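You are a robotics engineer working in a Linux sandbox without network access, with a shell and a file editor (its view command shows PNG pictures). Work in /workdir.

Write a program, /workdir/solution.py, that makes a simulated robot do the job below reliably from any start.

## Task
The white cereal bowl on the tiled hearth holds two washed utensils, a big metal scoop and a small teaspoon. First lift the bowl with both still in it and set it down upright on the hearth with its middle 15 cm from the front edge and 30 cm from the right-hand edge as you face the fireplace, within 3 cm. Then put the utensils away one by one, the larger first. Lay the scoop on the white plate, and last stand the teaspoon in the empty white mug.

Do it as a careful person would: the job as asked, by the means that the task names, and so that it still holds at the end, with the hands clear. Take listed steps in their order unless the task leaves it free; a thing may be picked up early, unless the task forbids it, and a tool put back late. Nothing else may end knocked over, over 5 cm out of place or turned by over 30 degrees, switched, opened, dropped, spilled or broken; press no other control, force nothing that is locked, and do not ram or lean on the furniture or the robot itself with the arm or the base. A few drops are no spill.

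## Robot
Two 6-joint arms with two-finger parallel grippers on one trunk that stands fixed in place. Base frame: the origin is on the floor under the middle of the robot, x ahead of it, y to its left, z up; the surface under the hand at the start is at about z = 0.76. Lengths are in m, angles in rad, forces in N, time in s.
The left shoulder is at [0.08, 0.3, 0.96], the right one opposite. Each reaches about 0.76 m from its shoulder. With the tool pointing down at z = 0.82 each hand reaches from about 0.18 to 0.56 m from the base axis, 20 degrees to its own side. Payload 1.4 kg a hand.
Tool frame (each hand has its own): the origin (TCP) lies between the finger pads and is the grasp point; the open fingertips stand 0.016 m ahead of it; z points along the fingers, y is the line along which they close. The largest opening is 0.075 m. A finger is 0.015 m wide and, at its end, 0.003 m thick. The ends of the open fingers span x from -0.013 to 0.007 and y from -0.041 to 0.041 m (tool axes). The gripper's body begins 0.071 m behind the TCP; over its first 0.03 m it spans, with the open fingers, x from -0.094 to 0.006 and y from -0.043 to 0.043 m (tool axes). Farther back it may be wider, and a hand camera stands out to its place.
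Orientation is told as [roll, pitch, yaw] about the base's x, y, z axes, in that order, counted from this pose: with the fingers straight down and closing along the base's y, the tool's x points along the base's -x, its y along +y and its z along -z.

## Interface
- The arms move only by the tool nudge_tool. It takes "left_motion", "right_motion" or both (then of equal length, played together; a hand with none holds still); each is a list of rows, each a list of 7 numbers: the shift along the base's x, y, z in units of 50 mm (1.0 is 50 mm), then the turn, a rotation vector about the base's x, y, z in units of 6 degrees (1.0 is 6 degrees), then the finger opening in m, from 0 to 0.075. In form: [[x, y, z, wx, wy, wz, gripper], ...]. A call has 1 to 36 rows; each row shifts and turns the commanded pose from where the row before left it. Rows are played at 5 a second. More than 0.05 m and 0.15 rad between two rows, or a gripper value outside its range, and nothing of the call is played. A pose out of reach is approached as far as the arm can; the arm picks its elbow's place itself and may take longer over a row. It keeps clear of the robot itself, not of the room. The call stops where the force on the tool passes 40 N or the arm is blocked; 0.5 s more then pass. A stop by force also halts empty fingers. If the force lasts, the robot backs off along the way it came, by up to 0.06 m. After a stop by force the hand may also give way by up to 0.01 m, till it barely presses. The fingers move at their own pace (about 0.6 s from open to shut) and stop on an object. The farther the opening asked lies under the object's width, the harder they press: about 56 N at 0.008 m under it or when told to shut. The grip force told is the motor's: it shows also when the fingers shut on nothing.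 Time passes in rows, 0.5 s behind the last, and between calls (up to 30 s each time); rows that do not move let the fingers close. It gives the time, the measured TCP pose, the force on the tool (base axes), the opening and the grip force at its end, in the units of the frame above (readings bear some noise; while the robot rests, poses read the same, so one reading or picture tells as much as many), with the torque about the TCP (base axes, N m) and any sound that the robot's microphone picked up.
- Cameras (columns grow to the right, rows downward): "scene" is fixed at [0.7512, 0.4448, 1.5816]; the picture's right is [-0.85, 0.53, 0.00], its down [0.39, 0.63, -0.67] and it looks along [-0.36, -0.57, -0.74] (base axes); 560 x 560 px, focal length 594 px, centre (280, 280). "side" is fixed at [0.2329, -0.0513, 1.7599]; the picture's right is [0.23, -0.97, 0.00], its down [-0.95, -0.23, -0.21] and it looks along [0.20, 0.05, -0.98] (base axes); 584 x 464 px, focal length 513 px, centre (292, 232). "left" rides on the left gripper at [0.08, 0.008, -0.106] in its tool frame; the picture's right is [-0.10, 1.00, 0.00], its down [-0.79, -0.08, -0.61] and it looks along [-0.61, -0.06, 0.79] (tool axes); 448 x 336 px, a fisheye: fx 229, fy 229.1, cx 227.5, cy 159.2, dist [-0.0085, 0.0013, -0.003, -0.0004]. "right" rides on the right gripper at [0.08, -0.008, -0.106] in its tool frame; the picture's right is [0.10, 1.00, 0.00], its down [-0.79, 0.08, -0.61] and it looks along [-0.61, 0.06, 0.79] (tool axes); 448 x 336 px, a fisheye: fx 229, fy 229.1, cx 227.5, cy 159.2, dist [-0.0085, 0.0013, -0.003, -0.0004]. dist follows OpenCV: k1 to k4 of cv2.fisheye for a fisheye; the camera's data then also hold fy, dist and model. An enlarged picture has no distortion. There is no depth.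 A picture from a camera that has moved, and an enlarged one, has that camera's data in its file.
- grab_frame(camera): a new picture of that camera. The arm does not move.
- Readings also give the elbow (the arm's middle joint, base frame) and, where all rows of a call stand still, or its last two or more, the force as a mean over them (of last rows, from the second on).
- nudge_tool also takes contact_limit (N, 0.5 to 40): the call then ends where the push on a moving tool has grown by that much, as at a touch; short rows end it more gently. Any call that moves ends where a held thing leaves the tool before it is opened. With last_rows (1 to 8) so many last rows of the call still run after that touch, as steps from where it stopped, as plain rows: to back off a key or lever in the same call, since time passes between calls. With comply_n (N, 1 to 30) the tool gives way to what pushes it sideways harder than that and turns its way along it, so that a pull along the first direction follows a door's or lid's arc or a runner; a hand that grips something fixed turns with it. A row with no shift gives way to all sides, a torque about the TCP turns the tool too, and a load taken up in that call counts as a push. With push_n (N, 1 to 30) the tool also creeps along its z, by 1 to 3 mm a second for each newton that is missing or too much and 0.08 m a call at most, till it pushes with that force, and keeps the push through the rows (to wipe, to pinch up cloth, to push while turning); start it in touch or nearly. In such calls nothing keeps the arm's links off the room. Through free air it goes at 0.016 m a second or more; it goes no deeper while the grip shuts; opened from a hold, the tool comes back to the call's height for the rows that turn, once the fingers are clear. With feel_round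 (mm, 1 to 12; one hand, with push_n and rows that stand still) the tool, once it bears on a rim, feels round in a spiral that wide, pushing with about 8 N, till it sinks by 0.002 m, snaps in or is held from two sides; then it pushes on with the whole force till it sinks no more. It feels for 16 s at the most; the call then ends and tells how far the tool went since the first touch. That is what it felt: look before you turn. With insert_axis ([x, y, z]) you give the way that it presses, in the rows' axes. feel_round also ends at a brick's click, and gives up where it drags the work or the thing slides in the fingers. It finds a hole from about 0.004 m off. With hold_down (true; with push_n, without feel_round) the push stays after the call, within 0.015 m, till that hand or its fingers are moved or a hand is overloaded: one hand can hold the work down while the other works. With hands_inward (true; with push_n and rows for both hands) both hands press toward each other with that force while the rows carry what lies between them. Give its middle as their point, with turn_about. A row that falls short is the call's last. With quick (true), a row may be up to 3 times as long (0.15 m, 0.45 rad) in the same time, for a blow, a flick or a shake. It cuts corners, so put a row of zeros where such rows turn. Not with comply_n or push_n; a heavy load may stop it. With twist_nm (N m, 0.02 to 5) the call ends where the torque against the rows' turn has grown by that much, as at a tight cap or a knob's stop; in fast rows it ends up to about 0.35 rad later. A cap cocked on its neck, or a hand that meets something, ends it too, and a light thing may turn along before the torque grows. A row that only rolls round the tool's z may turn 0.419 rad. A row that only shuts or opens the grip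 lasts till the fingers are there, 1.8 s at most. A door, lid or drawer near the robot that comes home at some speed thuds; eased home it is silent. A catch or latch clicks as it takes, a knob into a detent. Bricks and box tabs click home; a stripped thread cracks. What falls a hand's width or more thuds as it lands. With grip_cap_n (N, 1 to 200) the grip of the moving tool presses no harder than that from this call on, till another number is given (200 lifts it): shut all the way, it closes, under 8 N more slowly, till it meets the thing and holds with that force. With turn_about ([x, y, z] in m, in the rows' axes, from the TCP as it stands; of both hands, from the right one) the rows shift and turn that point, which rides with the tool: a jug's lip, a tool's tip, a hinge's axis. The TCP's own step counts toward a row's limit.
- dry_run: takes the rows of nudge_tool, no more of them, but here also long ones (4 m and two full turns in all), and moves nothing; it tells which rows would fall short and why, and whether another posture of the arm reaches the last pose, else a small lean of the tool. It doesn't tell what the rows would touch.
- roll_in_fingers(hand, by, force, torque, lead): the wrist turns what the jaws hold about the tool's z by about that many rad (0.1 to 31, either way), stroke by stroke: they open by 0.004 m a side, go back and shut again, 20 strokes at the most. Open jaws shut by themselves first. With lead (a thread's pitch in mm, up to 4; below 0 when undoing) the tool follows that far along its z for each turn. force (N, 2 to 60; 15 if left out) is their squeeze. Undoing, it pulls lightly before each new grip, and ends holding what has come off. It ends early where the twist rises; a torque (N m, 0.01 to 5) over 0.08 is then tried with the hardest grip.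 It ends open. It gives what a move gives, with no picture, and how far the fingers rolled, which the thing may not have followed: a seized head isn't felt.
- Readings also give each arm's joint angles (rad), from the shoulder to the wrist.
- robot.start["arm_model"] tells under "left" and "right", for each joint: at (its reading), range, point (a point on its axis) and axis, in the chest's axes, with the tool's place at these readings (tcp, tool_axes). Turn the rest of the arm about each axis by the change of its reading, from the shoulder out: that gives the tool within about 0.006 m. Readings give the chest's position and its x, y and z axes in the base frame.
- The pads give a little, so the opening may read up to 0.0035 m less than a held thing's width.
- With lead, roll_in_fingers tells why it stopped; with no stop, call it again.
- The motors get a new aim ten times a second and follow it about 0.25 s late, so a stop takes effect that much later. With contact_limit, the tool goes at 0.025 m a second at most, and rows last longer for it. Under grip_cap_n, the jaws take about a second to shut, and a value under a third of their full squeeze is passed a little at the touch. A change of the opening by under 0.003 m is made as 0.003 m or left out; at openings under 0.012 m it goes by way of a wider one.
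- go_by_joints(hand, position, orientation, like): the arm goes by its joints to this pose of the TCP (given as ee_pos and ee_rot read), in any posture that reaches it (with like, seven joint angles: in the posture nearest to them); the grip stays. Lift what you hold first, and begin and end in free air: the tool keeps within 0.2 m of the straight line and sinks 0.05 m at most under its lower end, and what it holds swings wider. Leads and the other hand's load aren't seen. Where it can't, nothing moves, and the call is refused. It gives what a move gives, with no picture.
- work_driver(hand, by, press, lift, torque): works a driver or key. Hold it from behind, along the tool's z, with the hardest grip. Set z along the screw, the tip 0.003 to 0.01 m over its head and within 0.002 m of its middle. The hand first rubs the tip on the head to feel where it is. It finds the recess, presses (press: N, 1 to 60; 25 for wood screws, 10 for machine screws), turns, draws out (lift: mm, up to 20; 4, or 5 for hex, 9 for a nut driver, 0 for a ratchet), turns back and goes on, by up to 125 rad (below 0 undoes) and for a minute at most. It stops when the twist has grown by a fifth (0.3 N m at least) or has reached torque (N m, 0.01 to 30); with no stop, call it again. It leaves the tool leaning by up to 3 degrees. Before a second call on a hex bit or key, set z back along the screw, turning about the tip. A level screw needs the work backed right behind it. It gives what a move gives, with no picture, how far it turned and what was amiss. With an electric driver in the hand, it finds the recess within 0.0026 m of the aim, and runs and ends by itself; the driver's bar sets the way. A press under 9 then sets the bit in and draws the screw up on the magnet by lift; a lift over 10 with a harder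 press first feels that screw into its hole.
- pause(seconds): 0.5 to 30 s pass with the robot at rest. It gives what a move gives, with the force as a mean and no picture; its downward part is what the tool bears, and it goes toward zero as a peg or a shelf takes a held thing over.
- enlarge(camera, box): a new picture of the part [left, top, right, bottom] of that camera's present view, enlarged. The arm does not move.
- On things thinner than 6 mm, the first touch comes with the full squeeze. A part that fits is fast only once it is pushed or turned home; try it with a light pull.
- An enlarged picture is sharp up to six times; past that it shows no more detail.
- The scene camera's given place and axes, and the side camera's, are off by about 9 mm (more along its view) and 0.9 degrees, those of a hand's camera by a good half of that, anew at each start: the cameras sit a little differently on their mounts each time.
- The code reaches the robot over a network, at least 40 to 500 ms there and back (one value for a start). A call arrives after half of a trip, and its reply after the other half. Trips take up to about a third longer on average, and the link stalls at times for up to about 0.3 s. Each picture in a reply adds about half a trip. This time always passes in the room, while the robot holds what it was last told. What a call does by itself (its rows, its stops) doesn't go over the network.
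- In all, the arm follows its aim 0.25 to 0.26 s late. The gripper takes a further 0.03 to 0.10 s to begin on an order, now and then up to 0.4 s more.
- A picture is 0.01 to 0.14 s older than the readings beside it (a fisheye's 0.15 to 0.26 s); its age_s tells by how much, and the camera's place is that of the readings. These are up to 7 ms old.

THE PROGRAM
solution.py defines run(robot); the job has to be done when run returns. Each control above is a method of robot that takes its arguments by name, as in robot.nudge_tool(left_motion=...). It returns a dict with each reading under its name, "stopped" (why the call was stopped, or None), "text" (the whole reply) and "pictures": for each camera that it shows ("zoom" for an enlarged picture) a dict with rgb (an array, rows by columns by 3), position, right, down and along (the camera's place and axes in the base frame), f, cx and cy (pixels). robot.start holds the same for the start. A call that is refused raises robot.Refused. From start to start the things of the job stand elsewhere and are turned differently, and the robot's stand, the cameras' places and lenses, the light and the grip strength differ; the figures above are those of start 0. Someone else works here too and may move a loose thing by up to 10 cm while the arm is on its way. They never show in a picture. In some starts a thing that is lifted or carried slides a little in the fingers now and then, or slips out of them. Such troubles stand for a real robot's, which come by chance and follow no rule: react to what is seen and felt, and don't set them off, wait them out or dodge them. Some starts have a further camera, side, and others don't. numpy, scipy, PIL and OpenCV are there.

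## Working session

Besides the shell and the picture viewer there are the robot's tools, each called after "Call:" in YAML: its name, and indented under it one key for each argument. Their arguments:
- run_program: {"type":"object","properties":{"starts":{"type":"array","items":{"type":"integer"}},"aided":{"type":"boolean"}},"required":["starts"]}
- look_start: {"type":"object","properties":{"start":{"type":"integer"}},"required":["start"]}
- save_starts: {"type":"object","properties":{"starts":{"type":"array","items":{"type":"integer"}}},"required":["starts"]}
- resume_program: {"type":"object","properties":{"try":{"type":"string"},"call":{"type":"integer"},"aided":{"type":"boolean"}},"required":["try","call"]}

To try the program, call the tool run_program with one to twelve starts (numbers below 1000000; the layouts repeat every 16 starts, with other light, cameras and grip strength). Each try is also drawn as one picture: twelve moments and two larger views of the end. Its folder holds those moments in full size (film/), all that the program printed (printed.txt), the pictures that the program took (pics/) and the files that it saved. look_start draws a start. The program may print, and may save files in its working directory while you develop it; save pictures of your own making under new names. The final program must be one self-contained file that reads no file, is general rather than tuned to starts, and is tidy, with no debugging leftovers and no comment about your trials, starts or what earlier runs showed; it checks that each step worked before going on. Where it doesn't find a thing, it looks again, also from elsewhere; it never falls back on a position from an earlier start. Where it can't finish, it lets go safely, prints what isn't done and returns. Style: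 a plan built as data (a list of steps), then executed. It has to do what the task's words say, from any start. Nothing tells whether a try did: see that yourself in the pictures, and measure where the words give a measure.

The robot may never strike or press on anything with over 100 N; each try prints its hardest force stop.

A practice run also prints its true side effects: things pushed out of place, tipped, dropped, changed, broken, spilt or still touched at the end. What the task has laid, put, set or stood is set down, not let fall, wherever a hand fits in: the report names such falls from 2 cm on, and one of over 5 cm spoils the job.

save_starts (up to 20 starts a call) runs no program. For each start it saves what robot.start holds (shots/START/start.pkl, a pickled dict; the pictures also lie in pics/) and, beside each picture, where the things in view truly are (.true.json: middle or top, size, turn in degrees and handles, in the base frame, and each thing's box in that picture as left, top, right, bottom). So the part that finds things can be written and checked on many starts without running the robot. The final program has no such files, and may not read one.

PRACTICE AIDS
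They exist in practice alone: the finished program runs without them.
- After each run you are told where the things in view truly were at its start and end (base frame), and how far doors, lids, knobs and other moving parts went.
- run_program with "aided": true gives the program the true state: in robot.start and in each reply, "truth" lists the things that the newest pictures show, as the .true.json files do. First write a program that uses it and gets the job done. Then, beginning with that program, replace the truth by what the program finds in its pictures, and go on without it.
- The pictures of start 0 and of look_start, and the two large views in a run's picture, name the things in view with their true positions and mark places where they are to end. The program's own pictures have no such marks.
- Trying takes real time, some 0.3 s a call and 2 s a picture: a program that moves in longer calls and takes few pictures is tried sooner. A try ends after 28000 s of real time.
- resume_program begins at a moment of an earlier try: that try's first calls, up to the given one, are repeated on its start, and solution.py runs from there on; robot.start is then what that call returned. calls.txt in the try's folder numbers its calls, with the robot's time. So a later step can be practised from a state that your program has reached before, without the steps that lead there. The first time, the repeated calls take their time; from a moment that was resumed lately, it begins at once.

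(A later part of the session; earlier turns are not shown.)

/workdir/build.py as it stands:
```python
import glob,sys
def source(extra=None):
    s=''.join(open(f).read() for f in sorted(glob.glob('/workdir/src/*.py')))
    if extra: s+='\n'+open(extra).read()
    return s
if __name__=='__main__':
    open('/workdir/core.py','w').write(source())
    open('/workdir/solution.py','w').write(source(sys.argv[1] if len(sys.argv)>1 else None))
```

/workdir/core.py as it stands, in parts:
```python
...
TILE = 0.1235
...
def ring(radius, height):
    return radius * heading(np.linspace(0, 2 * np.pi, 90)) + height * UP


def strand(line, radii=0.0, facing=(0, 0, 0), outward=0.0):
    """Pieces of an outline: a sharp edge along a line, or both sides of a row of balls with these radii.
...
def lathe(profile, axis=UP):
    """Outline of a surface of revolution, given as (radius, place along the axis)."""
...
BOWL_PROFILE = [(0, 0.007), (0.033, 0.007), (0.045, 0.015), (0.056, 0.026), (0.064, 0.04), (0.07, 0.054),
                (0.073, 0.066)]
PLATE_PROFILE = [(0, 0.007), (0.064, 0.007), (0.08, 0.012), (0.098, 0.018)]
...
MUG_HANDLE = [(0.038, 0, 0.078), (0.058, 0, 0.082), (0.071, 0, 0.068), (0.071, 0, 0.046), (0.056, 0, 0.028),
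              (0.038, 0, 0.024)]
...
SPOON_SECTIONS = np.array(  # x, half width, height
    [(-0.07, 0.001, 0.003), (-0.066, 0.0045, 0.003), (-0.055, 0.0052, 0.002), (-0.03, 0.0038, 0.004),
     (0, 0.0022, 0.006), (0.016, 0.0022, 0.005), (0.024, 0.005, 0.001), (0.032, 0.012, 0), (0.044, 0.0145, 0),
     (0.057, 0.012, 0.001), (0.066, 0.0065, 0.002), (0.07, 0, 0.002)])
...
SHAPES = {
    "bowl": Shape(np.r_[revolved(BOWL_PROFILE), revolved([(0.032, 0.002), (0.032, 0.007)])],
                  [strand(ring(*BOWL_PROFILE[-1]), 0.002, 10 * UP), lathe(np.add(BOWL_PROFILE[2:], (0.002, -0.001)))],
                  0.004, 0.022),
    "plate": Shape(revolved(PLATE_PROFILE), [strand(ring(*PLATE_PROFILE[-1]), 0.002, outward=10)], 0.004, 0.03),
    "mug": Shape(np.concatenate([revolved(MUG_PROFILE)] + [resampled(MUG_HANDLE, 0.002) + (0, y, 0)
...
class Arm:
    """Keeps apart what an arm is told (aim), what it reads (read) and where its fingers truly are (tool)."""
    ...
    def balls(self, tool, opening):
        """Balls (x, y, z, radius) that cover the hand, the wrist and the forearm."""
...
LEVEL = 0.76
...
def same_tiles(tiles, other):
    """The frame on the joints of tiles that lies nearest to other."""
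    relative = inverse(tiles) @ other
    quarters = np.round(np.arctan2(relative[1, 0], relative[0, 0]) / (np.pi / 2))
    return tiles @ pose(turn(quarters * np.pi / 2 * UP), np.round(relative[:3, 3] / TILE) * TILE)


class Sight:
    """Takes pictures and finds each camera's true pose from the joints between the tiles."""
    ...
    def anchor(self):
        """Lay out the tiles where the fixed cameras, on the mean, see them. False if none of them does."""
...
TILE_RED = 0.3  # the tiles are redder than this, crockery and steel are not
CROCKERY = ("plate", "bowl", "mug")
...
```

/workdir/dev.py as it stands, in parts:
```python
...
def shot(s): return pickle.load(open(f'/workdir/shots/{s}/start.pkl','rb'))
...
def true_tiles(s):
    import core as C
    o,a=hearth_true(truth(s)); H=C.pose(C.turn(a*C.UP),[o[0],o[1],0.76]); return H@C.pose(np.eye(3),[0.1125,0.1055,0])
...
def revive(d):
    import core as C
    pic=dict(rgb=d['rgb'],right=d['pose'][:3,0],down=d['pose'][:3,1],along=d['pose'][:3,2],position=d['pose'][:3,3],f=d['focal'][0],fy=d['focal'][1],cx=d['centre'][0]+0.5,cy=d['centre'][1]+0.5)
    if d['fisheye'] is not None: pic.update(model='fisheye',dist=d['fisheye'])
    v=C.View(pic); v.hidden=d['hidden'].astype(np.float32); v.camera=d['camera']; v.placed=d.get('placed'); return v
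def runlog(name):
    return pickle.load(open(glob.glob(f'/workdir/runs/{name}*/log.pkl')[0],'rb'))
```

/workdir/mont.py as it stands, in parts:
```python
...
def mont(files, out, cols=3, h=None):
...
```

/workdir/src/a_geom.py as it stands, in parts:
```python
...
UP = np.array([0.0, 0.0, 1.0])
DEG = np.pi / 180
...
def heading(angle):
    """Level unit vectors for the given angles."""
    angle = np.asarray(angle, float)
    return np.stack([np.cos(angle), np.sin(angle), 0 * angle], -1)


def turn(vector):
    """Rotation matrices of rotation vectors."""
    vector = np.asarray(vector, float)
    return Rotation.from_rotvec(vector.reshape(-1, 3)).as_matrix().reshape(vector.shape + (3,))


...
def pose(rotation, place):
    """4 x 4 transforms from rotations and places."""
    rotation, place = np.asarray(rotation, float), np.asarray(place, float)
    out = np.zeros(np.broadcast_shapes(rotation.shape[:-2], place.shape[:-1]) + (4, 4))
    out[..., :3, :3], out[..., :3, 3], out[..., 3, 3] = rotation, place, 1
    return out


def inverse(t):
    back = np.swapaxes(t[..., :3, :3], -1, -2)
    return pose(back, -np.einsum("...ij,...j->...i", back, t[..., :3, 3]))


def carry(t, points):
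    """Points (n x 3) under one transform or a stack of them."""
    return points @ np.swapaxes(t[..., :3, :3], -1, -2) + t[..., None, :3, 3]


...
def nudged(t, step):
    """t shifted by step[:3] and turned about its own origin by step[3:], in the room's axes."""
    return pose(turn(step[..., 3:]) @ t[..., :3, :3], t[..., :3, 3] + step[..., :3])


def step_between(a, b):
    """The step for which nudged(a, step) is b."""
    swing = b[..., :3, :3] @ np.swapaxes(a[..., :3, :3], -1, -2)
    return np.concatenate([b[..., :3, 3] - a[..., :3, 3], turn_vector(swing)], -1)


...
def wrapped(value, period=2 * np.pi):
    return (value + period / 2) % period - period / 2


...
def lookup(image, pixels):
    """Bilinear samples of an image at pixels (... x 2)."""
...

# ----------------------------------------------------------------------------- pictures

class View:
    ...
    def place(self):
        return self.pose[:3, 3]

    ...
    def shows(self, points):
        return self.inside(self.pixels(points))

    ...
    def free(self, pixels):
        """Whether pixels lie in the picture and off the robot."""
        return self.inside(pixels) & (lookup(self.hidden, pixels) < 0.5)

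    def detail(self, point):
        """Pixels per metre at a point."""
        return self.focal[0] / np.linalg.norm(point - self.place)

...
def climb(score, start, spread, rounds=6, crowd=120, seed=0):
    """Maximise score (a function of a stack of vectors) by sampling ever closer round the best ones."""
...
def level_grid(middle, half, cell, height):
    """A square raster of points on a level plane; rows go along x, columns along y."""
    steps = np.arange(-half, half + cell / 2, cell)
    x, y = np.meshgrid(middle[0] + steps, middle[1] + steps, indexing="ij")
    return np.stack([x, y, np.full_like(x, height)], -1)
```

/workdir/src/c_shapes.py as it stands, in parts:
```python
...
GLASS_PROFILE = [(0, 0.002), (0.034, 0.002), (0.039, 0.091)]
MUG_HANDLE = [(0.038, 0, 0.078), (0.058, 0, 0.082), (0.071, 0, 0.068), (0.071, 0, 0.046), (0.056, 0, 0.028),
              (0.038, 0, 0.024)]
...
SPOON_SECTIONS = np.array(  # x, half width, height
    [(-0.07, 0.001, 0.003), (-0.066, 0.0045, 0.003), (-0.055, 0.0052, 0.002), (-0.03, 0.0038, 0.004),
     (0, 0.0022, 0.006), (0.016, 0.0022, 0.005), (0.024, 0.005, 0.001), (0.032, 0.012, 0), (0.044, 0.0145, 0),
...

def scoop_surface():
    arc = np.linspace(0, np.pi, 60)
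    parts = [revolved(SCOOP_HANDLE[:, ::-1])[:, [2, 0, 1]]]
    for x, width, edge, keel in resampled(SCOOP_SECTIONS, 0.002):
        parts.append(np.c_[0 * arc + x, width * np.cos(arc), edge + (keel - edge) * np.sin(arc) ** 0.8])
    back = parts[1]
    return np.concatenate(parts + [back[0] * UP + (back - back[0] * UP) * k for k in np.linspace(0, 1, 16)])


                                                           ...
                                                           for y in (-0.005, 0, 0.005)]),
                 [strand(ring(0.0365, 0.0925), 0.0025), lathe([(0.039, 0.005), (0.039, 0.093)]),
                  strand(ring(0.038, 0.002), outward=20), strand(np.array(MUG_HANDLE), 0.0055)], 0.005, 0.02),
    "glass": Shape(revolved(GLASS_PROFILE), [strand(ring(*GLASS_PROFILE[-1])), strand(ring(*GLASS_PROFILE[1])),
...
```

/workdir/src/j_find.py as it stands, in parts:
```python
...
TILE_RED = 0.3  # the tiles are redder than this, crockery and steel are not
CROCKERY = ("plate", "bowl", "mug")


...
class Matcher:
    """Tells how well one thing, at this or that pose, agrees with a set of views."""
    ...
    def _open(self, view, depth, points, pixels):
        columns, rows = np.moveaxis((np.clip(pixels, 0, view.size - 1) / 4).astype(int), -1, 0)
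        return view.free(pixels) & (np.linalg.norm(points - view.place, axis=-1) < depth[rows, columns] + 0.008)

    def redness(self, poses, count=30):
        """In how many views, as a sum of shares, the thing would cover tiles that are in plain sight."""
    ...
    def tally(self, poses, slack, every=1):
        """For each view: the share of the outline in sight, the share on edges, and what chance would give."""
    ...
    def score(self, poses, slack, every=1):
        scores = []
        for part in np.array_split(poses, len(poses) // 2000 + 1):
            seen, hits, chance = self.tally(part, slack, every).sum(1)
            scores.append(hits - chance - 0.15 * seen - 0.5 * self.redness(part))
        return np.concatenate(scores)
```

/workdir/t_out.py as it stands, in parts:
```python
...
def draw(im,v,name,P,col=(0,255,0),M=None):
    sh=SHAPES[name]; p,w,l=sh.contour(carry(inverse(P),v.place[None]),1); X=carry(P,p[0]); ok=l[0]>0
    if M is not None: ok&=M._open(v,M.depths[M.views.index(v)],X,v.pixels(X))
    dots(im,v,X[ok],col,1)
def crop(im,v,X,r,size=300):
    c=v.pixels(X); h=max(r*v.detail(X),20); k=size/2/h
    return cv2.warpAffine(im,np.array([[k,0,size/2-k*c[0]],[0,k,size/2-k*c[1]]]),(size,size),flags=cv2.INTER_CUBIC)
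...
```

View /workdir/v/a.png

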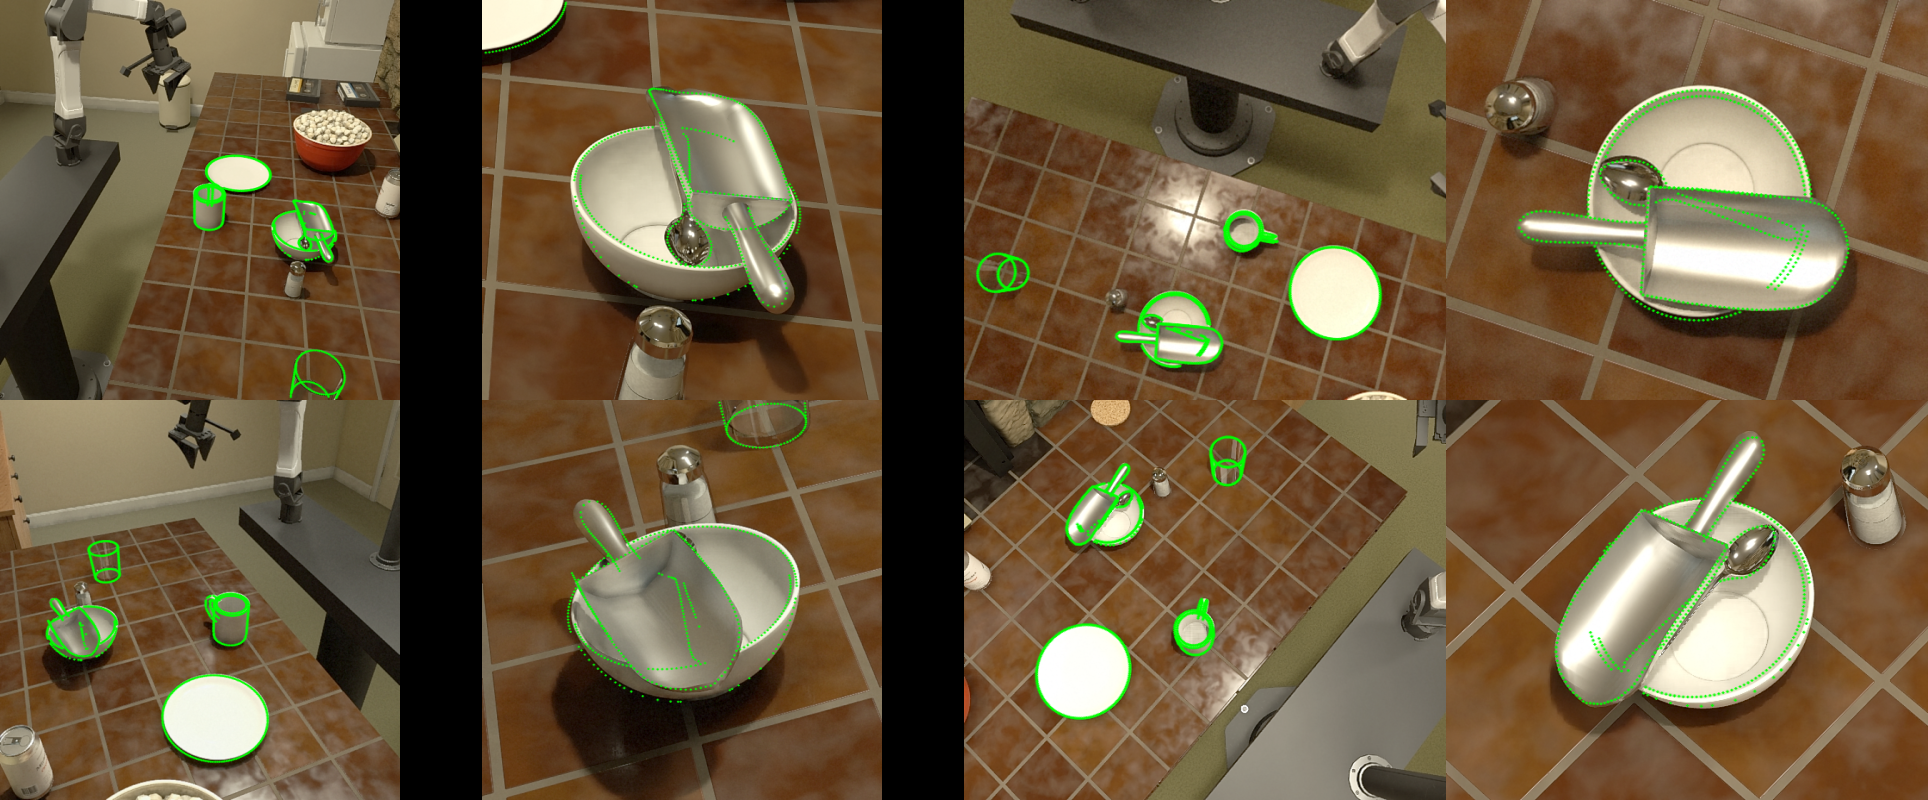

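```bash
cd /workdir && python - <<'E'
s=open('src/j_find.py').read()
s=s.replace('depth[rows, columns] + 0.008','depth[rows, columns] + 0.003')
s+='''
    def judge(self, at):
        seen, hits, chance = self.tally(at[None], 0.0012)[..., 0].sum(1)
        return Sighting(at, self.score(at[None], 0.0012)[0], seen, (hits - chance) / max(seen - chance, 0.05))

    def best(self, poses, slack, freedom, doubt=lambda poses: 0, keep=48):
        """Improve the most promising of these poses, ever more exactly and ever fewer of them."""
        rng = np.random.default_rng(0)
        middle = pose(np.eye(3), self.shape.middle)
        extent = np.ptp(self.shape.surface, axis=0) / 2
        scale = np.r_[1, 1, 1, 1.3 / np.sqrt(np.sum(extent ** 2) - extent ** 2)] * freedom
        marks = self.shape.middle + np.diag(extent)[:1 + 2 * (self.name in UTENSILS)] * freedom[5]

        def varied(poses, steps):
            return poses @ nudged(middle, steps * scale) @ inverse(middle)

        def value(poses, slack, pieces):
            return self.score(poses, slack, len(self.shape.outline) // pieces + 1) - doubt(poses)

        def distinct(poses, values, count, apart):
            order = np.argsort(-values)[:count * 30]
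            places = np.c_[carry(poses[order], marks).reshape(len(order), -1), poses[order, :3, 3]]
            alike = np.linalg.norm(places - places[:, None], axis=-1) < apart
            return poses[order[~np.tril(alike, -1).any(1)][:count]]

        poses = distinct(poses, value(poses, slack, 40), keep, 2 * slack)
        while slack > 0.002:
            slack *= 0.7
            for _ in range(4 if freedom[3] else 2):
                steps = rng.normal(size=(len(poses), 24, 6)) * slack * rng.uniform(0.3, 1.3, (len(poses), 24, 1))
                tries = varied(poses[:, None], steps * (np.arange(24) > 0)[:, None])
                values = value(tries.reshape(-1, 4, 4), slack, 60).reshape(len(poses), -1)
                poses = tries[np.arange(len(poses)), values.argmax(1)]
            poses = distinct(poses, values.max(1), max(3, len(poses) // 2), 2 * slack)
        found = []
        for at in poses[:3]:
            for slack in (0.002, 0.001):
                step, top = climb(lambda steps: value(varied(at, steps), slack, 200), np.zeros(6), [slack] * 6,
                                  rounds=6 if freedom[3] else 3, crowd=64)
                at = varied(at, step)
            found.append((top, at))
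        return self.judge(max(found, key=lambda pair: pair[0])[1])


def standing_poses(middle, half, step):
    return pose(np.eye(3), level_grid(middle, half, step, LEVEL).reshape(-1, 3))


def ground(points, things, wider=0.0):
    """Height of what lies under these points: hearth, plate or bowl, the last two so much wider."""
    height = np.full(points.shape[:-1], LEVEL)
    for name, profile in (("plate", PLATE_PROFILE), ("bowl", BOWL_PROFILE)):
        if name in things:
            radius, top = np.array(profile).T
            local = (points - things[name][:3, 3]) @ things[name][:3, :3]
            out = np.hypot(local[..., 0], local[..., 1])
            above = np.interp(out, radius, top + 0.002) - local[..., 2]
            height = np.where(out < radius[-1] + wider, np.maximum(height, points[..., 2] + above), height)
    return height


def lying_poses(name, things, middle, radius, count):
    """Random poses in which a utensil could lie, with its middle within radius."""
    rng = np.random.default_rng(0)
    shape = SHAPES[name]
    places = middle + heading(rng.uniform(0, 2 * np.pi, count)) * radius * np.sqrt(rng.uniform(size=(count, 1)))
    kind = rng.uniform(size=count)
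    roll = np.where(kind < 0.25, rng.uniform(0, 2 * np.pi, count), rng.normal(0, 0.3, count) + np.pi * (kind > 0.8))
    spin, roll = turn(rng.uniform(0, 2 * np.pi, (count, 1)) * UP), turn(roll[:, None] * [1, 0, 0])
    cover = shape.balls[::len(shape.balls) // 50 + 1, :3]
    best = pose(spin, places + UP)
    for pitch in np.array([0, 5, -5, 11, -11, 18, -18, 26, -26, 35, -35, 45, -45]) * DEG:
        poses = pose(spin @ turn(np.array([0, pitch, 0])) @ roll, places)
        points = carry(poses, cover - shape.middle)
        poses[:, 2, 3] += np.max(ground(points, things, 0.01) - points[..., 2], -1) + rng.normal(0, 0.002, count)
        best = np.where(poses[:, 2:3, 3:] < best[:, 2:3, 3:], poses, best)
    return best @ pose(np.eye(3), -shape.middle)


def unrest(name, things):
    """A measure of how far a utensil floats over what is under it, or sinks into it."""
    def doubt(poses):
        points = carry(poses, SHAPES[name].balls[:, :3])
        floats = np.min(points[..., 2] - ground(points, things, 0.012), -1) - 0.008
        sinks = np.max(ground(points, things) - points[..., 2], -1) - 0.008
        return 12 * np.maximum(np.maximum(floats, sinks), 0)
    return doubt
'''
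s=s.replace('''CROCKERY = ("plate", "bowl", "mug")
''','''CROCKERY, UTENSILS = ("plate", "bowl", "mug"), ("scoop", "spoon")
SLIDING, SPINNING, LOOSE = np.array([(1, 1, 0, 0, 0, 0), (1, 1, 0, 0, 0, 1), (1, 1, 1, 1, 1, 1)])


@dataclass
class Sighting:
    at: np.ndarray
    score: float
    seen: float  # how much of the outline is in sight, summed over the views
    agrees: float  # how much of that lies on edges
''')
open('src/j_find.py','w').write(s)
E
python build.py && cat > t_find.py <<'E'
from dev import *; from core import *; import sys,time; from mont import mont; from t_out import draw,crop
np.set_printoptions(precision=1,suppress=True,linewidth=170)
NAMES=dict(bowl='cereal bowl',scoop='popcorn scoop',spoon='teaspoon',mug='mug',plate='side plate',glass='tumbler')
def err(n,P,e):
    t=e['truth'][NAMES[n]]; c=carry(e['W'],np.array([t['centre']]))[0]; m=carry(P,SHAPES[n].middle[None])[0]
    yaw=wrapped(np.arctan2(P[1,0],P[0,0])-np.arctan2(e['W'][1,0],e['W'][0,0])-t['yaw']*DEG)/DEG
    return f"{(m-c)*1000} yaw{yaw:.0f}"
def fmt(f): return f"sc{f.score:.2f} seen{f.seen:.2f} ag{f.agrees:.2f}"
if __name__=='__main__':
 for run in sys.argv[2:]:
    L=runlog(run); es=[e for e in L if e['tag'].startswith(('survey','start'))]; e=es[-1]
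    vs=[revive(d) for x in es for d in x['views'] if d['camera']!='side' or sys.argv[1]=='1']; wide=[v for v in vs if v.focal[0]<1000]; th={}
    print('==',run,len(vs))
    for n in ('plate','bowl','mug','glass'):
        t=time.time(); M=Matcher(n,wide,th); P=standing_poses((0.6,0),0.7,0.01); P=P[(P[:,0,3]>0.15)&(P[:,0,3]<1.0)]
        r=M.redness(P,8); P=P[r<0.8]
        f=M.best(P,0.007,SLIDING,keep=16)
        if n=='mug': f=M.best(f.at@pose(turn(np.arange(36)[:,None]*10*DEG*UP),[0,0,0]),0.003,SPINNING,keep=4)
        th[n]=f.at; print(n,len(P),fmt(f),err(n,f.at,e),f'{time.time()-t:.1f}s')
    for n in UTENSILS:
        t=time.time(); near=[v for v in vs if v.shows(th['bowl'][:3,3]) and v.detail(th['bowl'][:3,3])>700]; M=Matcher(n,near,th)
        P=lying_poses(n,th,th['bowl'][:3,3],0.06 if n=='scoop' else 0.04,12000); t1=time.time()-t
        f=M.best(P,0.008 if n=='scoop' else 0.005,LOOSE,unrest(n,th)); th[n]=f.at; print(n,len(near),fmt(f),err(n,f.at,e),f'{t1:.1f} {time.time()-t:.1f}s')
    pickle.dump(th,open(f'v/th_{run}.pkl','wb'))
E
export OMP_NUM_THREADS=1 OPENBLAS_NUM_THREADS=1; (python t_find.py 1 010_start20 010_start25 010_start19 > v/o1.txt 2>&1 &  python t_find.py 0 010_start17 010_start18 010_start26 > v/o2.txt 2>&1; wait); cat v/o1.txt v/o2.txt
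```

```text
== 010_start20 10
plate 3261 sc1.09 seen1.73 ag0.83 [-2.   0.4  2.5] yaw124 1.7s
bowl 3526 sc0.64 seen3.08 ag0.42 [-2.6 -1.4  0. ] yaw90 1.7s
mug 3466 sc0.84 seen2.14 ag0.58 [-2.7 -3.5  2.5] yaw-1 2.7s
glass 11985 sc0.53 seen0.97 ag0.75 [-239.2  464.5    0.5] yaw90 2.3s
scoop 2 sc0.15 seen1.41 ag0.34 [-10.2  -1.6 -13.5] yaw-5 0.6 2.5s
spoon 2 sc0.54 seen1.55 ag0.63 [-13.3  -8.9   3. ] yaw10 0.4 1.6s
== 010_start25 10
plate 2921 sc1.30 seen2.09 ag0.81 [-2.  -1.5  2.5] yaw9 2.0s
bowl 3530 sc0.47 seen2.41 ag0.37 [-2.9 -2.5  0. ] yaw90 1.5s
mug 3439 sc0.94 seen2.76 ag0.52 [-3.  -1.6  2.5] yaw-1 2.4s
glass 11985 sc0.55 seen1.17 ag0.67 [-220.   353.4    0.5] yaw90 2.3s
scoop 2 sc0.03 seen1.36 ag0.19 [-21.2 -13.1 -11.7] yaw16 0.6 2.3s
spoon 2 sc0.29 seen1.59 ag0.39 [21.   7.2 13.9] yaw-0 0.3 1.7s
== 010_start19 10
plate 4686 sc1.13 seen1.77 ag0.84 [-1.4 -2.4  2.5] yaw45 2.3s
bowl 4959 sc0.54 seen2.57 ag0.43 [-0.9 -3.   0. ] yaw45 2.0s
mug 4743 sc1.24 seen3.07 ag0.60 [-0.2 -2.3  2.5] yaw1 3.0s
glass 11985 sc0.59 seen1.21 ag0.69 [-309.7   91.3    0.5] yaw45 2.3s
scoop 2 sc0.02 seen1.32 ag0.20 [ 14.3 -38.3  -5.4] yaw-48 0.5 2.3s
spoon 2 sc0.23 seen1.54 ag0.36 [-0.5  9.2 10.6] yaw28 0.3 1.6s
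== 010_start17 8
plate 3499 sc0.66 seen1.21 ag0.74 [-2.6 -0.7  2.5] yaw-81 1.5s
bowl 3876 sc0.44 seen2.21 ag0.42 [-3.9 -2.1  0. ] yaw90 1.3s
mug 3666 sc0.92 seen2.11 ag0.62 [-2.2 -3.5  2.5] yaw0 2.1s
glass 11985 sc0.49 seen0.98 ag0.70 [-251.5  319.3    0.5] yaw90 2.0s
scoop 1 sc0.06 seen0.66 ag0.26 [-18.9  -1.2   0.7] yaw-12 0.5 2.0s
spoon 1 sc0.17 seen0.39 ag0.81 [ 20.5 -27.4 -17.3] yaw-177 0.3 1.3s
== 010_start18 8
plate 3158 sc0.66 seen1.16 ag0.77 [-2.3 -0.8  2.5] yaw139 1.8s
bowl 3511 sc0.42 seen2.38 ag0.39 [-3.7 -0.2  0. ] yaw90 1.6s
mug 3275 sc0.69 seen1.90 ag0.54 [-3.4 -1.8  2.5] yaw-1 2.4s
glass 11985 sc0.32 seen0.69 ag0.66 [-282.7  254.3    0.5] yaw90 2.0s
scoop 2 sc0.68 seen1.51 ag0.77 [-4.7  5.2 -7.6] yaw-1 0.7 2.7s
spoon 2 sc0.39 seen0.64 ag0.87 [-6.7  5.4 -7.5] yaw-2 0.4 1.7s
== 010_start26 8
plate 5846 sc0.66 seen1.25 ag0.72 [-0.4 -0.8  2.5] yaw45 2.0s
bowl 6191 sc0.30 seen1.49 ag0.42 [-0.5 -0.8  0. ] yaw45 1.7s
mug 5895 sc0.55 seen1.62 ag0.52 [-0.7 -0.9  2.5] yaw1 2.8s
glass 11985 sc0.64 seen3.58 ag0.35 [-2.9 -2.1  0.5] yaw45 2.0s
scoop 1 sc0.06 seen0.76 ag0.27 [-10.  -12.1   0.1] yaw-14 0.5 1.8s
spoon 1 sc0.14 seen0.39 ag0.56 [  5.4  10.8 -14.4] yaw83 0.3 1.0s
```

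```bash
cd /workdir && cat > t_find2.py <<'E'
from t_find import *
for run in sys.argv[2:]:
    L=runlog(run); es=[e for e in L if e['tag'].startswith(('survey','start'))]; e=es[-1]
    vs=[revive(d) for x in es for d in x['views'] if d['camera']!='side' or sys.argv[1]=='1']; th=pickle.load(open(f'v/th_{run}.pkl','rb'))
    th={k:th[k] for k in CROCKERY}; n='scoop'
    near=[v for v in vs if v.shows(th['bowl'][:3,3]) and v.detail(th['bowl'][:3,3])>600]; M=Matcher(n,near,th)
    T=M.best(e['things'][n][None],0.003,LOOSE); print(run,len(near),'true',fmt(T),'unrest',unrest(n,th)(T.at[None]))
    P=lying_poses(n,th,th['bowl'][:3,3],0.06,80000); mk=np.array([[0.08,0,0],[-0.12,0,0],[0,0.035,0],[0,-0.035,0]])
    d=np.linalg.norm(carry(P,mk)-carry(T.at,mk),axis=-1).mean(1); print('  nearest',np.sort(d)[:5]*1000,(d<0.015).sum())
    for sl in (0.008,0.005,0.003):
        t=time.time(); sc=M.score(P,sl,6); o=np.argsort(-sc); print('  slack',sl,'ranks',np.flatnonzero(d[o]<0.015)[:5],'top',sc[o[0]].round(2),'true',M.score(T.at[None],sl,6).round(2),f'{time.time()-t:.1f}')
E
export OMP_NUM_THREADS=1 OPENBLAS_NUM_THREADS=1; (python t_find2.py 1 010_start20 010_start25 010_start19 > v/o1.txt 2>&1 &  python t_find2.py 0 010_start17 010_start18 010_start26 > v/o2.txt 2>&1; wait); cat v/o1.txt v/o2.txt
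```

```text
010_start20 2 true sc0.62 seen1.43 ag0.74 unrest [0.]
  nearest [ 8.4  9.8 10.3 10.4 10.7] 52
  slack 0.008 ranks [ 93 104 197 277 374] top 0.27 true [0.2] 3.3
  slack 0.005 ranks [ 0  3  4 13 22] top 0.23 true [0.4] 3.3
  slack 0.003 ranks [ 0  2  3  8 10] top 0.27 true [0.6] 3.2
010_start25 2 true sc0.47 seen1.27 ag0.70 unrest [0.]
  nearest [ 8.4  8.9 10.  11.1 11.3] 55
  slack 0.008 ranks [ 769 1731 2179 2183 2540] top 0.23 true [0.1] 3.3
  slack 0.005 ranks [  2  30  53 122 197] top 0.14 true [0.3] 3.2
  slack 0.003 ranks [ 0  1  2 17 21] top 0.14 true [0.4] 3.1
010_start19 2 true sc0.56 seen1.44 ag0.73 unrest [0.]
  nearest [6.2 7.8 7.9 8.7 8.8] 72
  slack 0.008 ranks [ 471 1029 1602 1793 1997] top 0.2 true [0.1] 3.2
  slack 0.005 ranks [ 0  3  5  6 16] top 0.19 true [0.3] 3.1
  slack 0.003 ranks [0 2 3 4 6] top 0.26 true [0.5] 3.1
010_start17 2 true sc0.73 seen1.52 ag0.76 unrest [0.]
  nearest [10.9 10.9 12.  12.1 12.5] 28
  slack 0.008 ranks [ 74 188 254 315 387] top 0.38 true [0.4] 3.1
  slack 0.005 ranks [ 0  9 12 17 31] top 0.38 true [0.6] 3.1
  slack 0.003 ranks [ 0 19 22 36 44] top 0.36 true [0.8] 3.1
010_start18 2 true sc0.67 seen1.50 ag0.77 unrest [0.]
  nearest [6.7 8.4 8.7 8.8 8.9] 53
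  slack 0.008 ranks [ 81 125 333 495 605] top 0.35 true [0.2] 3.1
  slack 0.005 ranks [ 5 26 27 51 53] top 0.3 true [0.4] 3.2
  slack 0.003 ranks [ 3  8 11 16 17] top 0.24 true [0.6] 3.1
010_start26 1 true sc0.25 seen0.78 ag0.68 unrest [0.]
  nearest [ 8.6  9.4  9.8 11.2 11.5] 49
  slack 0.008 ranks [14678 15101 15446 15569 18758] top 0.2 true [0.] 1.6
  slack 0.005 ranks [ 295  428 1139 1229 1662] top 0.15 true [0.1] 1.6
  slack 0.003 ranks [  8   9  77  88 128] top 0.12 true [0.2] 1.6
```

```bash
cd /workdir && python - <<'E'
s=open('src/j_find.py').read()
s=s.replace('def best(self, poses, slack, freedom, doubt=lambda poses: 0, keep=48):','def best(self, poses, freedom, doubt=lambda poses: 0, keep=96):')
s=s.replace('''        poses = distinct(poses, value(poses, slack, 40), keep, 2 * slack)
        while slack > 0.002:
            slack *= 0.7
            for _ in range(4 if freedom[3] else 2):
                steps = rng.normal(size=(len(poses), 24, 6)) * slack * rng.uniform(0.3, 1.3, (len(poses), 24, 1))
''','''        values = self.score(poses, 0.003, len(self.shape.outline) // 50 + 1)
        for stride, slack in ((0.005, 0.003), (0.004, 0.0025), (0.003, 0.002), (0.002, 0.0015)):
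            poses, keep = distinct(poses, values, keep, 2.5 * stride), max(keep // 2, 3)
            for _ in range(4 if freedom[3] else 2):
                steps = rng.normal(size=(len(poses), 24, 6)) * stride * rng.uniform(0.2, 1.2, (len(poses), 24, 1))
''')
s=s.replace('''                poses = tries[np.arange(len(poses)), values.argmax(1)]
            poses = distinct(poses, values.max(1), max(3, len(poses) // 2), 2 * slack)
        found = []
        for at in poses[:3]:''','''                poses, values = tries[np.arange(len(poses)), values.argmax(1)], values.max(1)
        found = []
        for at in distinct(poses, values, 3, 0.005):''')
s+='''

def find_standing(name, views, things, middle, half):
    """The best place on the hearth for a piece of crockery or the glass, within half of middle."""
    matcher = Matcher(name, views, things)
    poses = standing_poses(middle, half, 0.007)
    for other, at in things.items():
        if other != name and other not in UTENSILS:
            poses = poses[np.linalg.norm(poses[:, :2, 3] - at[:2, 3], axis=1) > FOOT[name] + FOOT[other]]
    redness = matcher.redness(poses, 8)
    sighting = matcher.best(poses[redness < redness.min() + 0.8], SLIDING, keep=16)
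    if name == "mug":
        spins = turn(np.arange(0, 360, 8)[:, None] * DEG * UP)
        sighting = matcher.best(pose(spins, sighting.at[:3, 3]), SPINNING, keep=4)
    return sighting


def find_lying(name, views, things, middle, radius, count=80000):
    """The best resting pose for a utensil within radius of middle; its last known pose is tried too."""
    poses = lying_poses(name, things, middle, radius, count)
    if name in things:
        poses = np.concatenate([things[name][None], poses])
    return Matcher(name, views, things).best(poses, LOOSE, unrest(name, things))
'''
s=s.replace('''SLIDING, SPINNING''','''FOOT = {"plate": 0.085, "bowl": 0.06, "mug": 0.035, "glass": 0.035}  # radius within which nothing else can stand
SLIDING, SPINNING''')
open('src/j_find.py','w').write(s)
E
python build.py; cat > t_fit.py <<'E'
from t_find import *
ims=[]
for run,tag in [('010_start20','before spoon'),('010_start24','after scoop'),('010_start25','after spoon'),('010_start24','before spoon')]:
    L=runlog(run); e=[e for e in L if e['tag']==tag][0]; vs=[revive(d) for d in e['views']]; th=dict(e['things']); 
    names={'before spoon':['bowl','spoon'],'after scoop':['plate','scoop'],'after spoon':['mug']}[tag]
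    for n in names:
        t=time.time(); c=carry(e['W'],np.array([e['truth'][NAMES[n]]['centre']]))[0]
        f=find_lying(n,vs,th,c,0.04) if n in UTENSILS else find_standing(n,vs,th,c,0.05)
        th[n]=f.at; print(run,tag,n,fmt(f),err(n,f.at,e),f'{time.time()-t:.1f}')
    for v in vs[:2]:
        im=bgr(v)
        for n in names: draw(im,v,n,th[n],M=Matcher(n,[v],th))
        ims.append(crop(im,v,carry(th[names[0]],SHAPES[names[0]].middle[None])[0],0.125 if names[0]=='plate' else 0.085,400))
mont(ims,'v/a.png',4)
E
python t_fit.py
```

```text
010_start20 before spoon bowl sc0.48 seen0.92 ag0.82 [-2.4 -1.   0. ] yaw154 0.7
010_start20 before spoon spoon sc0.79 seen1.62 ag0.77 [-2.5 -0.1 -3. ] yaw0 9.5
010_start24 after scoop plate sc0.50 seen0.91 ag0.82 [-3.5 -1.4  2.5] yaw-161 0.4
010_start24 after scoop scoop sc0.67 seen1.47 ag0.81 [-0.6  2.2 -3.2] yaw-1 9.4
010_start25 after spoon mug sc0.40 seen1.42 ag0.53 [-3.4 -1.9  2.5] yaw-0 0.6
010_start24 before spoon bowl sc0.43 seen0.77 ag0.83 [-1.5 -0.2  0. ] yaw73 0.6
010_start24 before spoon spoon sc0.79 seen1.82 ag0.72 [-3.4 -2.1 -3.3] yaw1 8.8
```

View /workdir/v/a.png

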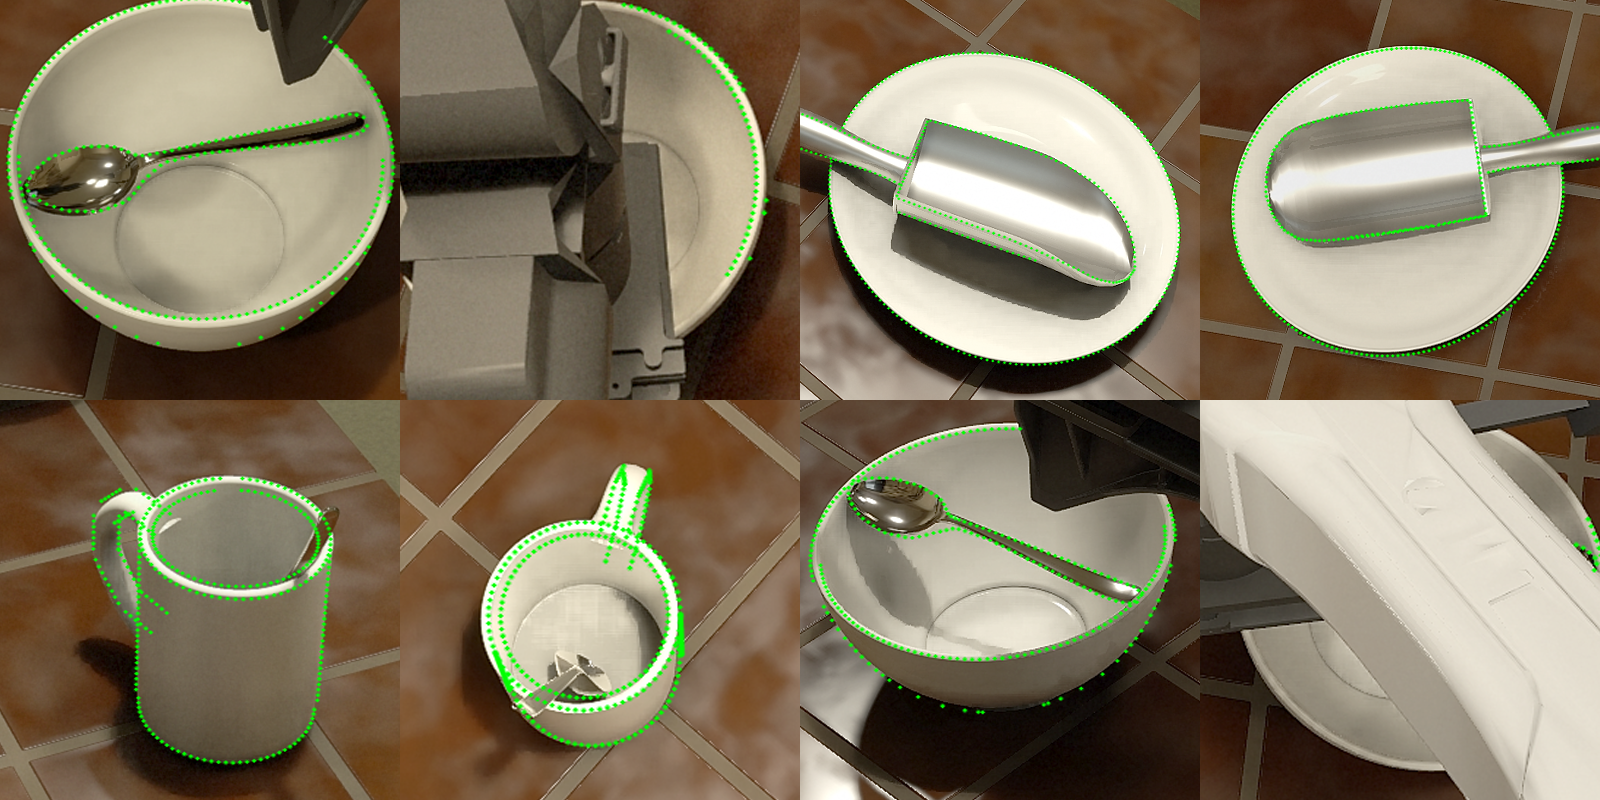

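```bash
cd /workdir && cat > t_cal.py <<'E'
from t_find import *; import core as C
np.set_printoptions(precision=4,suppress=True,linewidth=170)
n=sys.argv[1]; sets=[]
runs=['007_start0','007_start9','010_start18','010_start20','010_start24','010_start25']
for run in runs:
    for e in runlog(run):
        if e['tag'] in ({'spoon':['before spoon'],'mug':['after spoon']}[n]) and 'things' in e:
            vs=[revive(d) for d in e['views']]; th={k:e['things'][k] for k in CROCKERY}; c=carry(e['W'],np.array([e['truth'][NAMES[n]]['centre']]))[0]
            th['bowl']=find_standing('bowl',vs,th,th['bowl'][:3,3],0.03).at
            f=find_lying(n,vs,th,c,0.02,20000) if n=='spoon' else find_standing(n,vs,th,c,0.04); print(run,fmt(f),err(n,f.at,e))
            if f.agrees>0.4: sets.append([Matcher(n,vs,th),f.at])
sh=SHAPES[n]
if n=='spoon':
    S0=SPOON_SECTIONS.copy(); p0=np.r_[S0[:,1],S0[:,2],S0[:,0]]*0; k=len(S0)
    def make(p):
        S=S0+p.reshape(3,k).T[:,[2,0,1]]; S[-1,1]=0; S[0,0]=-0.07; S[-1,0]=0.07; return S,[strand(S*[1,s,1]) for s in(1,-1)]
else:
    p0=np.zeros(6+12)
    def make(p):
        q=np.array([0.0365,0.0925,0.0025,0.039,0.039,0.0055])+p[:6]; Hh=np.array(MUG_HANDLE)+np.c_[p[6:12],np.zeros(6),p[12:]]
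        return (q,Hh),[strand(ring(q[0],q[1]),q[2]),lathe([(q[3],0.005),(q[4],0.093)]),strand(ring(q[3]-0.001,0.002),outward=20),strand(Hh,q[5])]
def tot(p):
    sh.outline=np.concatenate(make(p)[1]); return sum(M.score(P[None],0.0008)[0] for M,P in sets)-np.sum((p/0.01)**2)*0.3
p=p0
for it in range(4):
    p,top=climb(lambda ps:np.array([tot(x) for x in ps]),p,[0.0007]*len(p),rounds=10,crowd=100,seed=it); tot(p)
    for s in sets: s[1]=s[0].best(s[1][None],LOOSE if n=='spoon' else SPINNING,keep=3).at
    print(it,tot(p0),tot(p))
print(make(p)[0])
E
export OMP_NUM_THREADS=1 OPENBLAS_NUM_THREADS=1; (python t_cal.py spoon > v/o1.txt 2>&1 &  python t_cal.py mug > v/o2.txt 2>&1; wait); cat v/o1.txt v/o2.txt
```

```text
007_start0 sc1.59 seen3.20 ag0.76 [-3.3183 -2.4293 -2.8599] yaw2
007_start9 sc0.92 seen2.85 ag0.51 [-10.2745   2.5149  14.2752] yaw24
010_start18 sc0.76 seen1.67 ag0.73 [-0.0351 -0.7722  3.5479] yaw1
010_start20 sc0.79 seen1.62 ag0.78 [-2.3895  0.0014 -2.9339] yaw0
010_start24 sc0.79 seen1.82 ag0.72 [-3.5041 -2.1408 -3.4147] yaw1
010_start25 sc0.49 seen1.21 ag0.64 [-3.1236  0.9974 -2.4088] yaw2
0 4.620849133166027 5.414816190538345
1 4.608803628374934 5.540652287022859
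2 4.612571725026213 5.611471549531527
3 4.555717199782114 5.674038240500054
[[-0.07    0.001   0.0028]
 [-0.0663  0.0042  0.0031]
 [-0.0552  0.004   0.0023]
 [-0.0296  0.0031  0.0042]
 [ 0.001   0.0021  0.0058]
 [ 0.0154  0.0013  0.005 ]
 [ 0.0251  0.0032  0.0026]
 [ 0.0327  0.0111  0.0015]
 [ 0.0437  0.0143  0.0005]
 [ 0.0564  0.0121  0.0006]
 [ 0.0668  0.0072  0.0007]
 [ 0.07    0.      0.0015]]
007_start0 sc1.20 seen3.34 ag0.57 [-5.036 -0.316  2.5  ] yaw6
007_start9 sc0.80 seen2.34 ag0.55 [-2.8914  2.3521  2.5   ] yaw2
010_start20 sc0.41 seen1.36 ag0.53 [ -1.5682 -32.9812   2.5   ] yaw177
010_start24 sc0.47 seen1.45 ag0.56 [-2.3471 -2.5377  2.5   ] yaw-1
010_start25 sc0.40 seen1.43 ag0.52 [-3.4312 -2.1165  2.5   ] yaw0
0 2.375404353348791 4.017709724163916
1 2.295752586520529 4.953988594073039
2 2.263589778870822 4.996038857966655
3 2.2597667170938873 5.0437133457188255
(array([0.0381, 0.0947, 0.0019, 0.0383, 0.04  , 0.0067]), array([[0.0391, 0.    , 0.079 ],
       [0.0577, 0.    , 0.0808],
       [0.0708, 0.    , 0.0671],
       [0.0711, 0.    , 0.0457],
       [0.0571, 0.    , 0.0292],
       [0.039 , 0.    , 0.0235]]))
```

```bash
cd /workdir && python - <<'E'
s=open('src/c_shapes.py').read()
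i=s.index('    [(-0.07, 0.001, 0.003)'); j=s.index('\n\n\ndef scoop_surface')
s=s[:i]+'''    [(-0.07, 0.001, 0.003), (-0.066, 0.0042, 0.003), (-0.055, 0.0042, 0.0025), (-0.03, 0.0031, 0.004),
     (0, 0.0021, 0.0058), (0.016, 0.0015, 0.005), (0.025, 0.003, 0.0026), (0.033, 0.011, 0.0015),
     (0.044, 0.0143, 0.0005), (0.056, 0.0121, 0.0006), (0.0665, 0.007, 0.0008), (0.07, 0, 0.0015)])'''+s[j:]
s=s.replace('[strand(ring(0.0365, 0.0925), 0.0025), lathe([(0.039, 0.005), (0.039, 0.093)]),','[strand(ring(0.038, 0.094), 0.002), lathe([(0.0383, 0.005), (0.04, 0.093)]),')
s=s.replace('strand(ring(0.038, 0.002), outward=20), strand(np.array(MUG_HANDLE), 0.0055)]','strand(ring(0.0373, 0.002), outward=20), strand(np.array(MUG_HANDLE), 0.0065)]')
s=s.replace('(0.058, 0, 0.082), (0.071, 0, 0.068), (0.071, 0, 0.046), (0.056, 0, 0.028)','(0.058, 0, 0.081), (0.071, 0, 0.067), (0.071, 0, 0.046), (0.057, 0, 0.029)')
open('src/c_shapes.py','w').write(s)
E
cat > src/k_hearth.py <<'E'

# ----------------------------------------------------------------------------- the hearth's edges and what else stands on it

def tile_maps(view, tiles, half, cell):
    """Where on a raster along the joints the view shows red tiles, and where it shows something else."""
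    points = carry(tiles, level_grid((0, 0), half, cell, 0))
    pixels, offsets = view.pixels(points), view.place - points
    distance = np.linalg.norm(offsets, axis=-1)
    good = view.free(pixels) & (offsets[..., 2] / distance ** 2 * view.focal[0] > 110)
    red = lookup(view.red, pixels) > TILE_RED
    return np.float32(good & red), np.float32(good & ~red)


def find_hearth(views, tiles):
    """A frame on the hearth's front right corner (x inward, y to the left), or None if an edge isn't seen."""
    half, cell = 1.3, 0.004
    maps = [tile_maps(view, tiles, half, cell) for view in views]
    places = np.arange(len(maps[0][0])) * cell - half
    edges = []
    for quarter in range(4):
        axes = tiles @ pose(turn(quarter * np.pi / 2 * UP), (0, 0, 0))
        evidence = np.zeros(len(places))
        for view, pair in zip(views, maps):
            red, other = (np.rot90(part, -quarter) for part in pair)
            inner = np.roll(ndimage.uniform_filter1d(red, 6, axis=0), -3, 0)
            outer = np.roll(ndimage.uniform_filter1d(other, 10, axis=0), 5, 0)
            going_on = np.roll(ndimage.uniform_filter1d(red, 10, axis=0), 5, 0)
            hides_face = carry(inverse(axes), view.place[None])[0, 0] > places - 0.02
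            evidence += hides_face * np.sum(inner * (outer ** 3 - 0.1 * going_on), 1) * cell
        edges.append((axes, evidence, carry(inverse(axes), np.zeros((1, 3)))[0, 0]))
    fronts = [evidence * (places > robot) for _, evidence, robot in edges]
    front = int(np.argmax([evidence.max() for evidence in fronts]))
    right = edges[(front + 1) % 4][1]
    corner = np.array([places[fronts[front].argmax()], places[right.argmax()], 0]) - [cell / 2, cell / 2, 0]
    return edges[front][0] @ pose(np.eye(3), corner), fronts[front].max(), right.max(), places, right
E
python build.py; cat > t_hearth.py <<'E'
from dev import *; from core import *; import sys,time
np.set_printoptions(precision=1,suppress=True,linewidth=170)
class Rb:
    def grab_frame(s,camera): return s.start
def start_views(s,side=True):
    rb=Rb(); rb.start=shot(s)
    if not side: del rb.start['pictures']['side']
    arms={k:Arm(rb,k) for k in('left','right')}; S=Sight(rb,arms); S.anchor()
    vs=[S.view(c) for c in list(arms)+list(S.fixed)]
    G=true_tiles(s); W=same_tiles(S.tiles,G)@inverse(G); return vs,S.tiles,W,W@G@pose(np.eye(3),[-0.1125,-0.1055,0])
def rep(tag,vs,tiles,H):
    F,a,b,pl,r=find_hearth(vs,tiles); k=r.argmax(); r=r.copy(); r[max(k-12,0):k+12]=0
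    print(tag,step_between(H,F)[[0,1,5]]*1000,f'{a:.2f} {b:.2f} second {r.max():.2f}')
if __name__=='__main__':
  if sys.argv[1]=='s':
    for s in range(16):
        vs,tiles,W,H=start_views(s,False); rep(s,vs,tiles,H)
  else:
    for run in ['007_start0','007_start9']+[f'010_start{k}' for k in(17,18,19,20,22,24,25,26)]:
        es=[e for e in runlog(run) if e['tag'].startswith(('survey','start'))]; H=es[-1]['H']
        for side in (0,1):
            vs=[revive(d) for x in es for d in x['views'] if d['focal'][0]<1000 and (side or d['camera']!='side')]; rep(run+str(side),vs,H@pose(np.eye(3),[0.1125+TILE,0.1055+4*TILE,0]),H)
E
export OMP_NUM_THREADS=1 OPENBLAS_NUM_THREADS=1; (python t_hearth.py s > v/o1.txt 2>&1 &  python t_hearth.py r > v/o2.txt 2>&1; wait); cat v/o1.txt v/o2.txt
```

```text
0 [-2.   1.5  0. ] 0.27 0.39 second 0.14
1 [ -2. 434.   0.] 0.48 0.06 second 0.06
2 [-2.   1.5  0. ] 0.53 0.09 second 0.06
3 [-514.8  512.7    0. ] 0.79 0.09 second 0.04
4 [2. 2. 0.] 0.75 0.11 second 0.02
5 [-19.9 513.1   0. ] 0.56 0.12 second 0.10
6 [-14.1   5.3   0. ] 0.81 0.40 second 0.13
7 [-2.   1.5 -0. ] 0.58 0.07 second 0.05
8 [1.5 2.  0. ] 0.59 0.43 second 0.04
9 [  1.5 877.5   0. ] 0.80 0.05 second 0.04
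10 [-577.   574.9    0. ] 0.93 0.07 second 0.06
11 [-2.  2.  0.] 0.65 0.12 second 0.07
12 [-2.   1.5  0. ] 0.34 0.28 second 0.11
13 [-10.  989.5   0. ] 0.39 0.10 second 0.05
14 [ -2.  833.5   0. ] 0.45 0.08 second 0.06
15 [-2.  2. -0.] 0.73 0.38 second 0.10
007_start00 [2.  1.5 0. ] 0.81 0.69 second 0.27
007_start01 [2.  1.5 0. ] 0.81 0.85 second 0.28
007_start90 [  2.  861.5   0. ] 1.27 0.23 second 0.13
007_start91 [-2.   1.5  0. ] 1.82 0.24 second 0.23
010_start170 [-2.   1.5  0. ] 1.11 0.16 second 0.12
010_start171 [-2.   1.5  0. ] 1.11 0.52 second 0.12
010_start180 [2.  1.5 0. ] 1.08 0.15 second 0.08
010_start181 [2.  1.5 0. ] 1.08 0.15 second 0.09
010_start190 [-2.5 -0.4  0. ] 1.53 0.32 second 0.11
010_start191 [-2.5 -0.4  0. ] 1.87 0.49 second 0.13
010_start200 [2.  1.5 0. ] 1.65 0.20 second 0.13
010_start201 [-2.   1.5  0. ] 2.30 0.20 second 0.16
010_start220 [-10.  857.5   0. ] 1.92 0.14 second 0.07
010_start221 [-10.  857.5   0. ] 1.92 0.14 second 0.11
010_start240 [2.  1.5 0. ] 0.91 0.65 second 0.17
010_start241 [2.  1.5 0. ] 0.91 0.98 second 0.17
010_start250 [2.  5.5 0. ] 0.98 0.55 second 0.14
010_start251 [2.  1.5 0. ] 0.98 0.82 second 0.21
010_start260 [-5.4  8.1  0. ] 0.51 0.36 second 0.18
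010_start261 [0.3 2.5 0. ] 0.86 0.69 second 0.21
```

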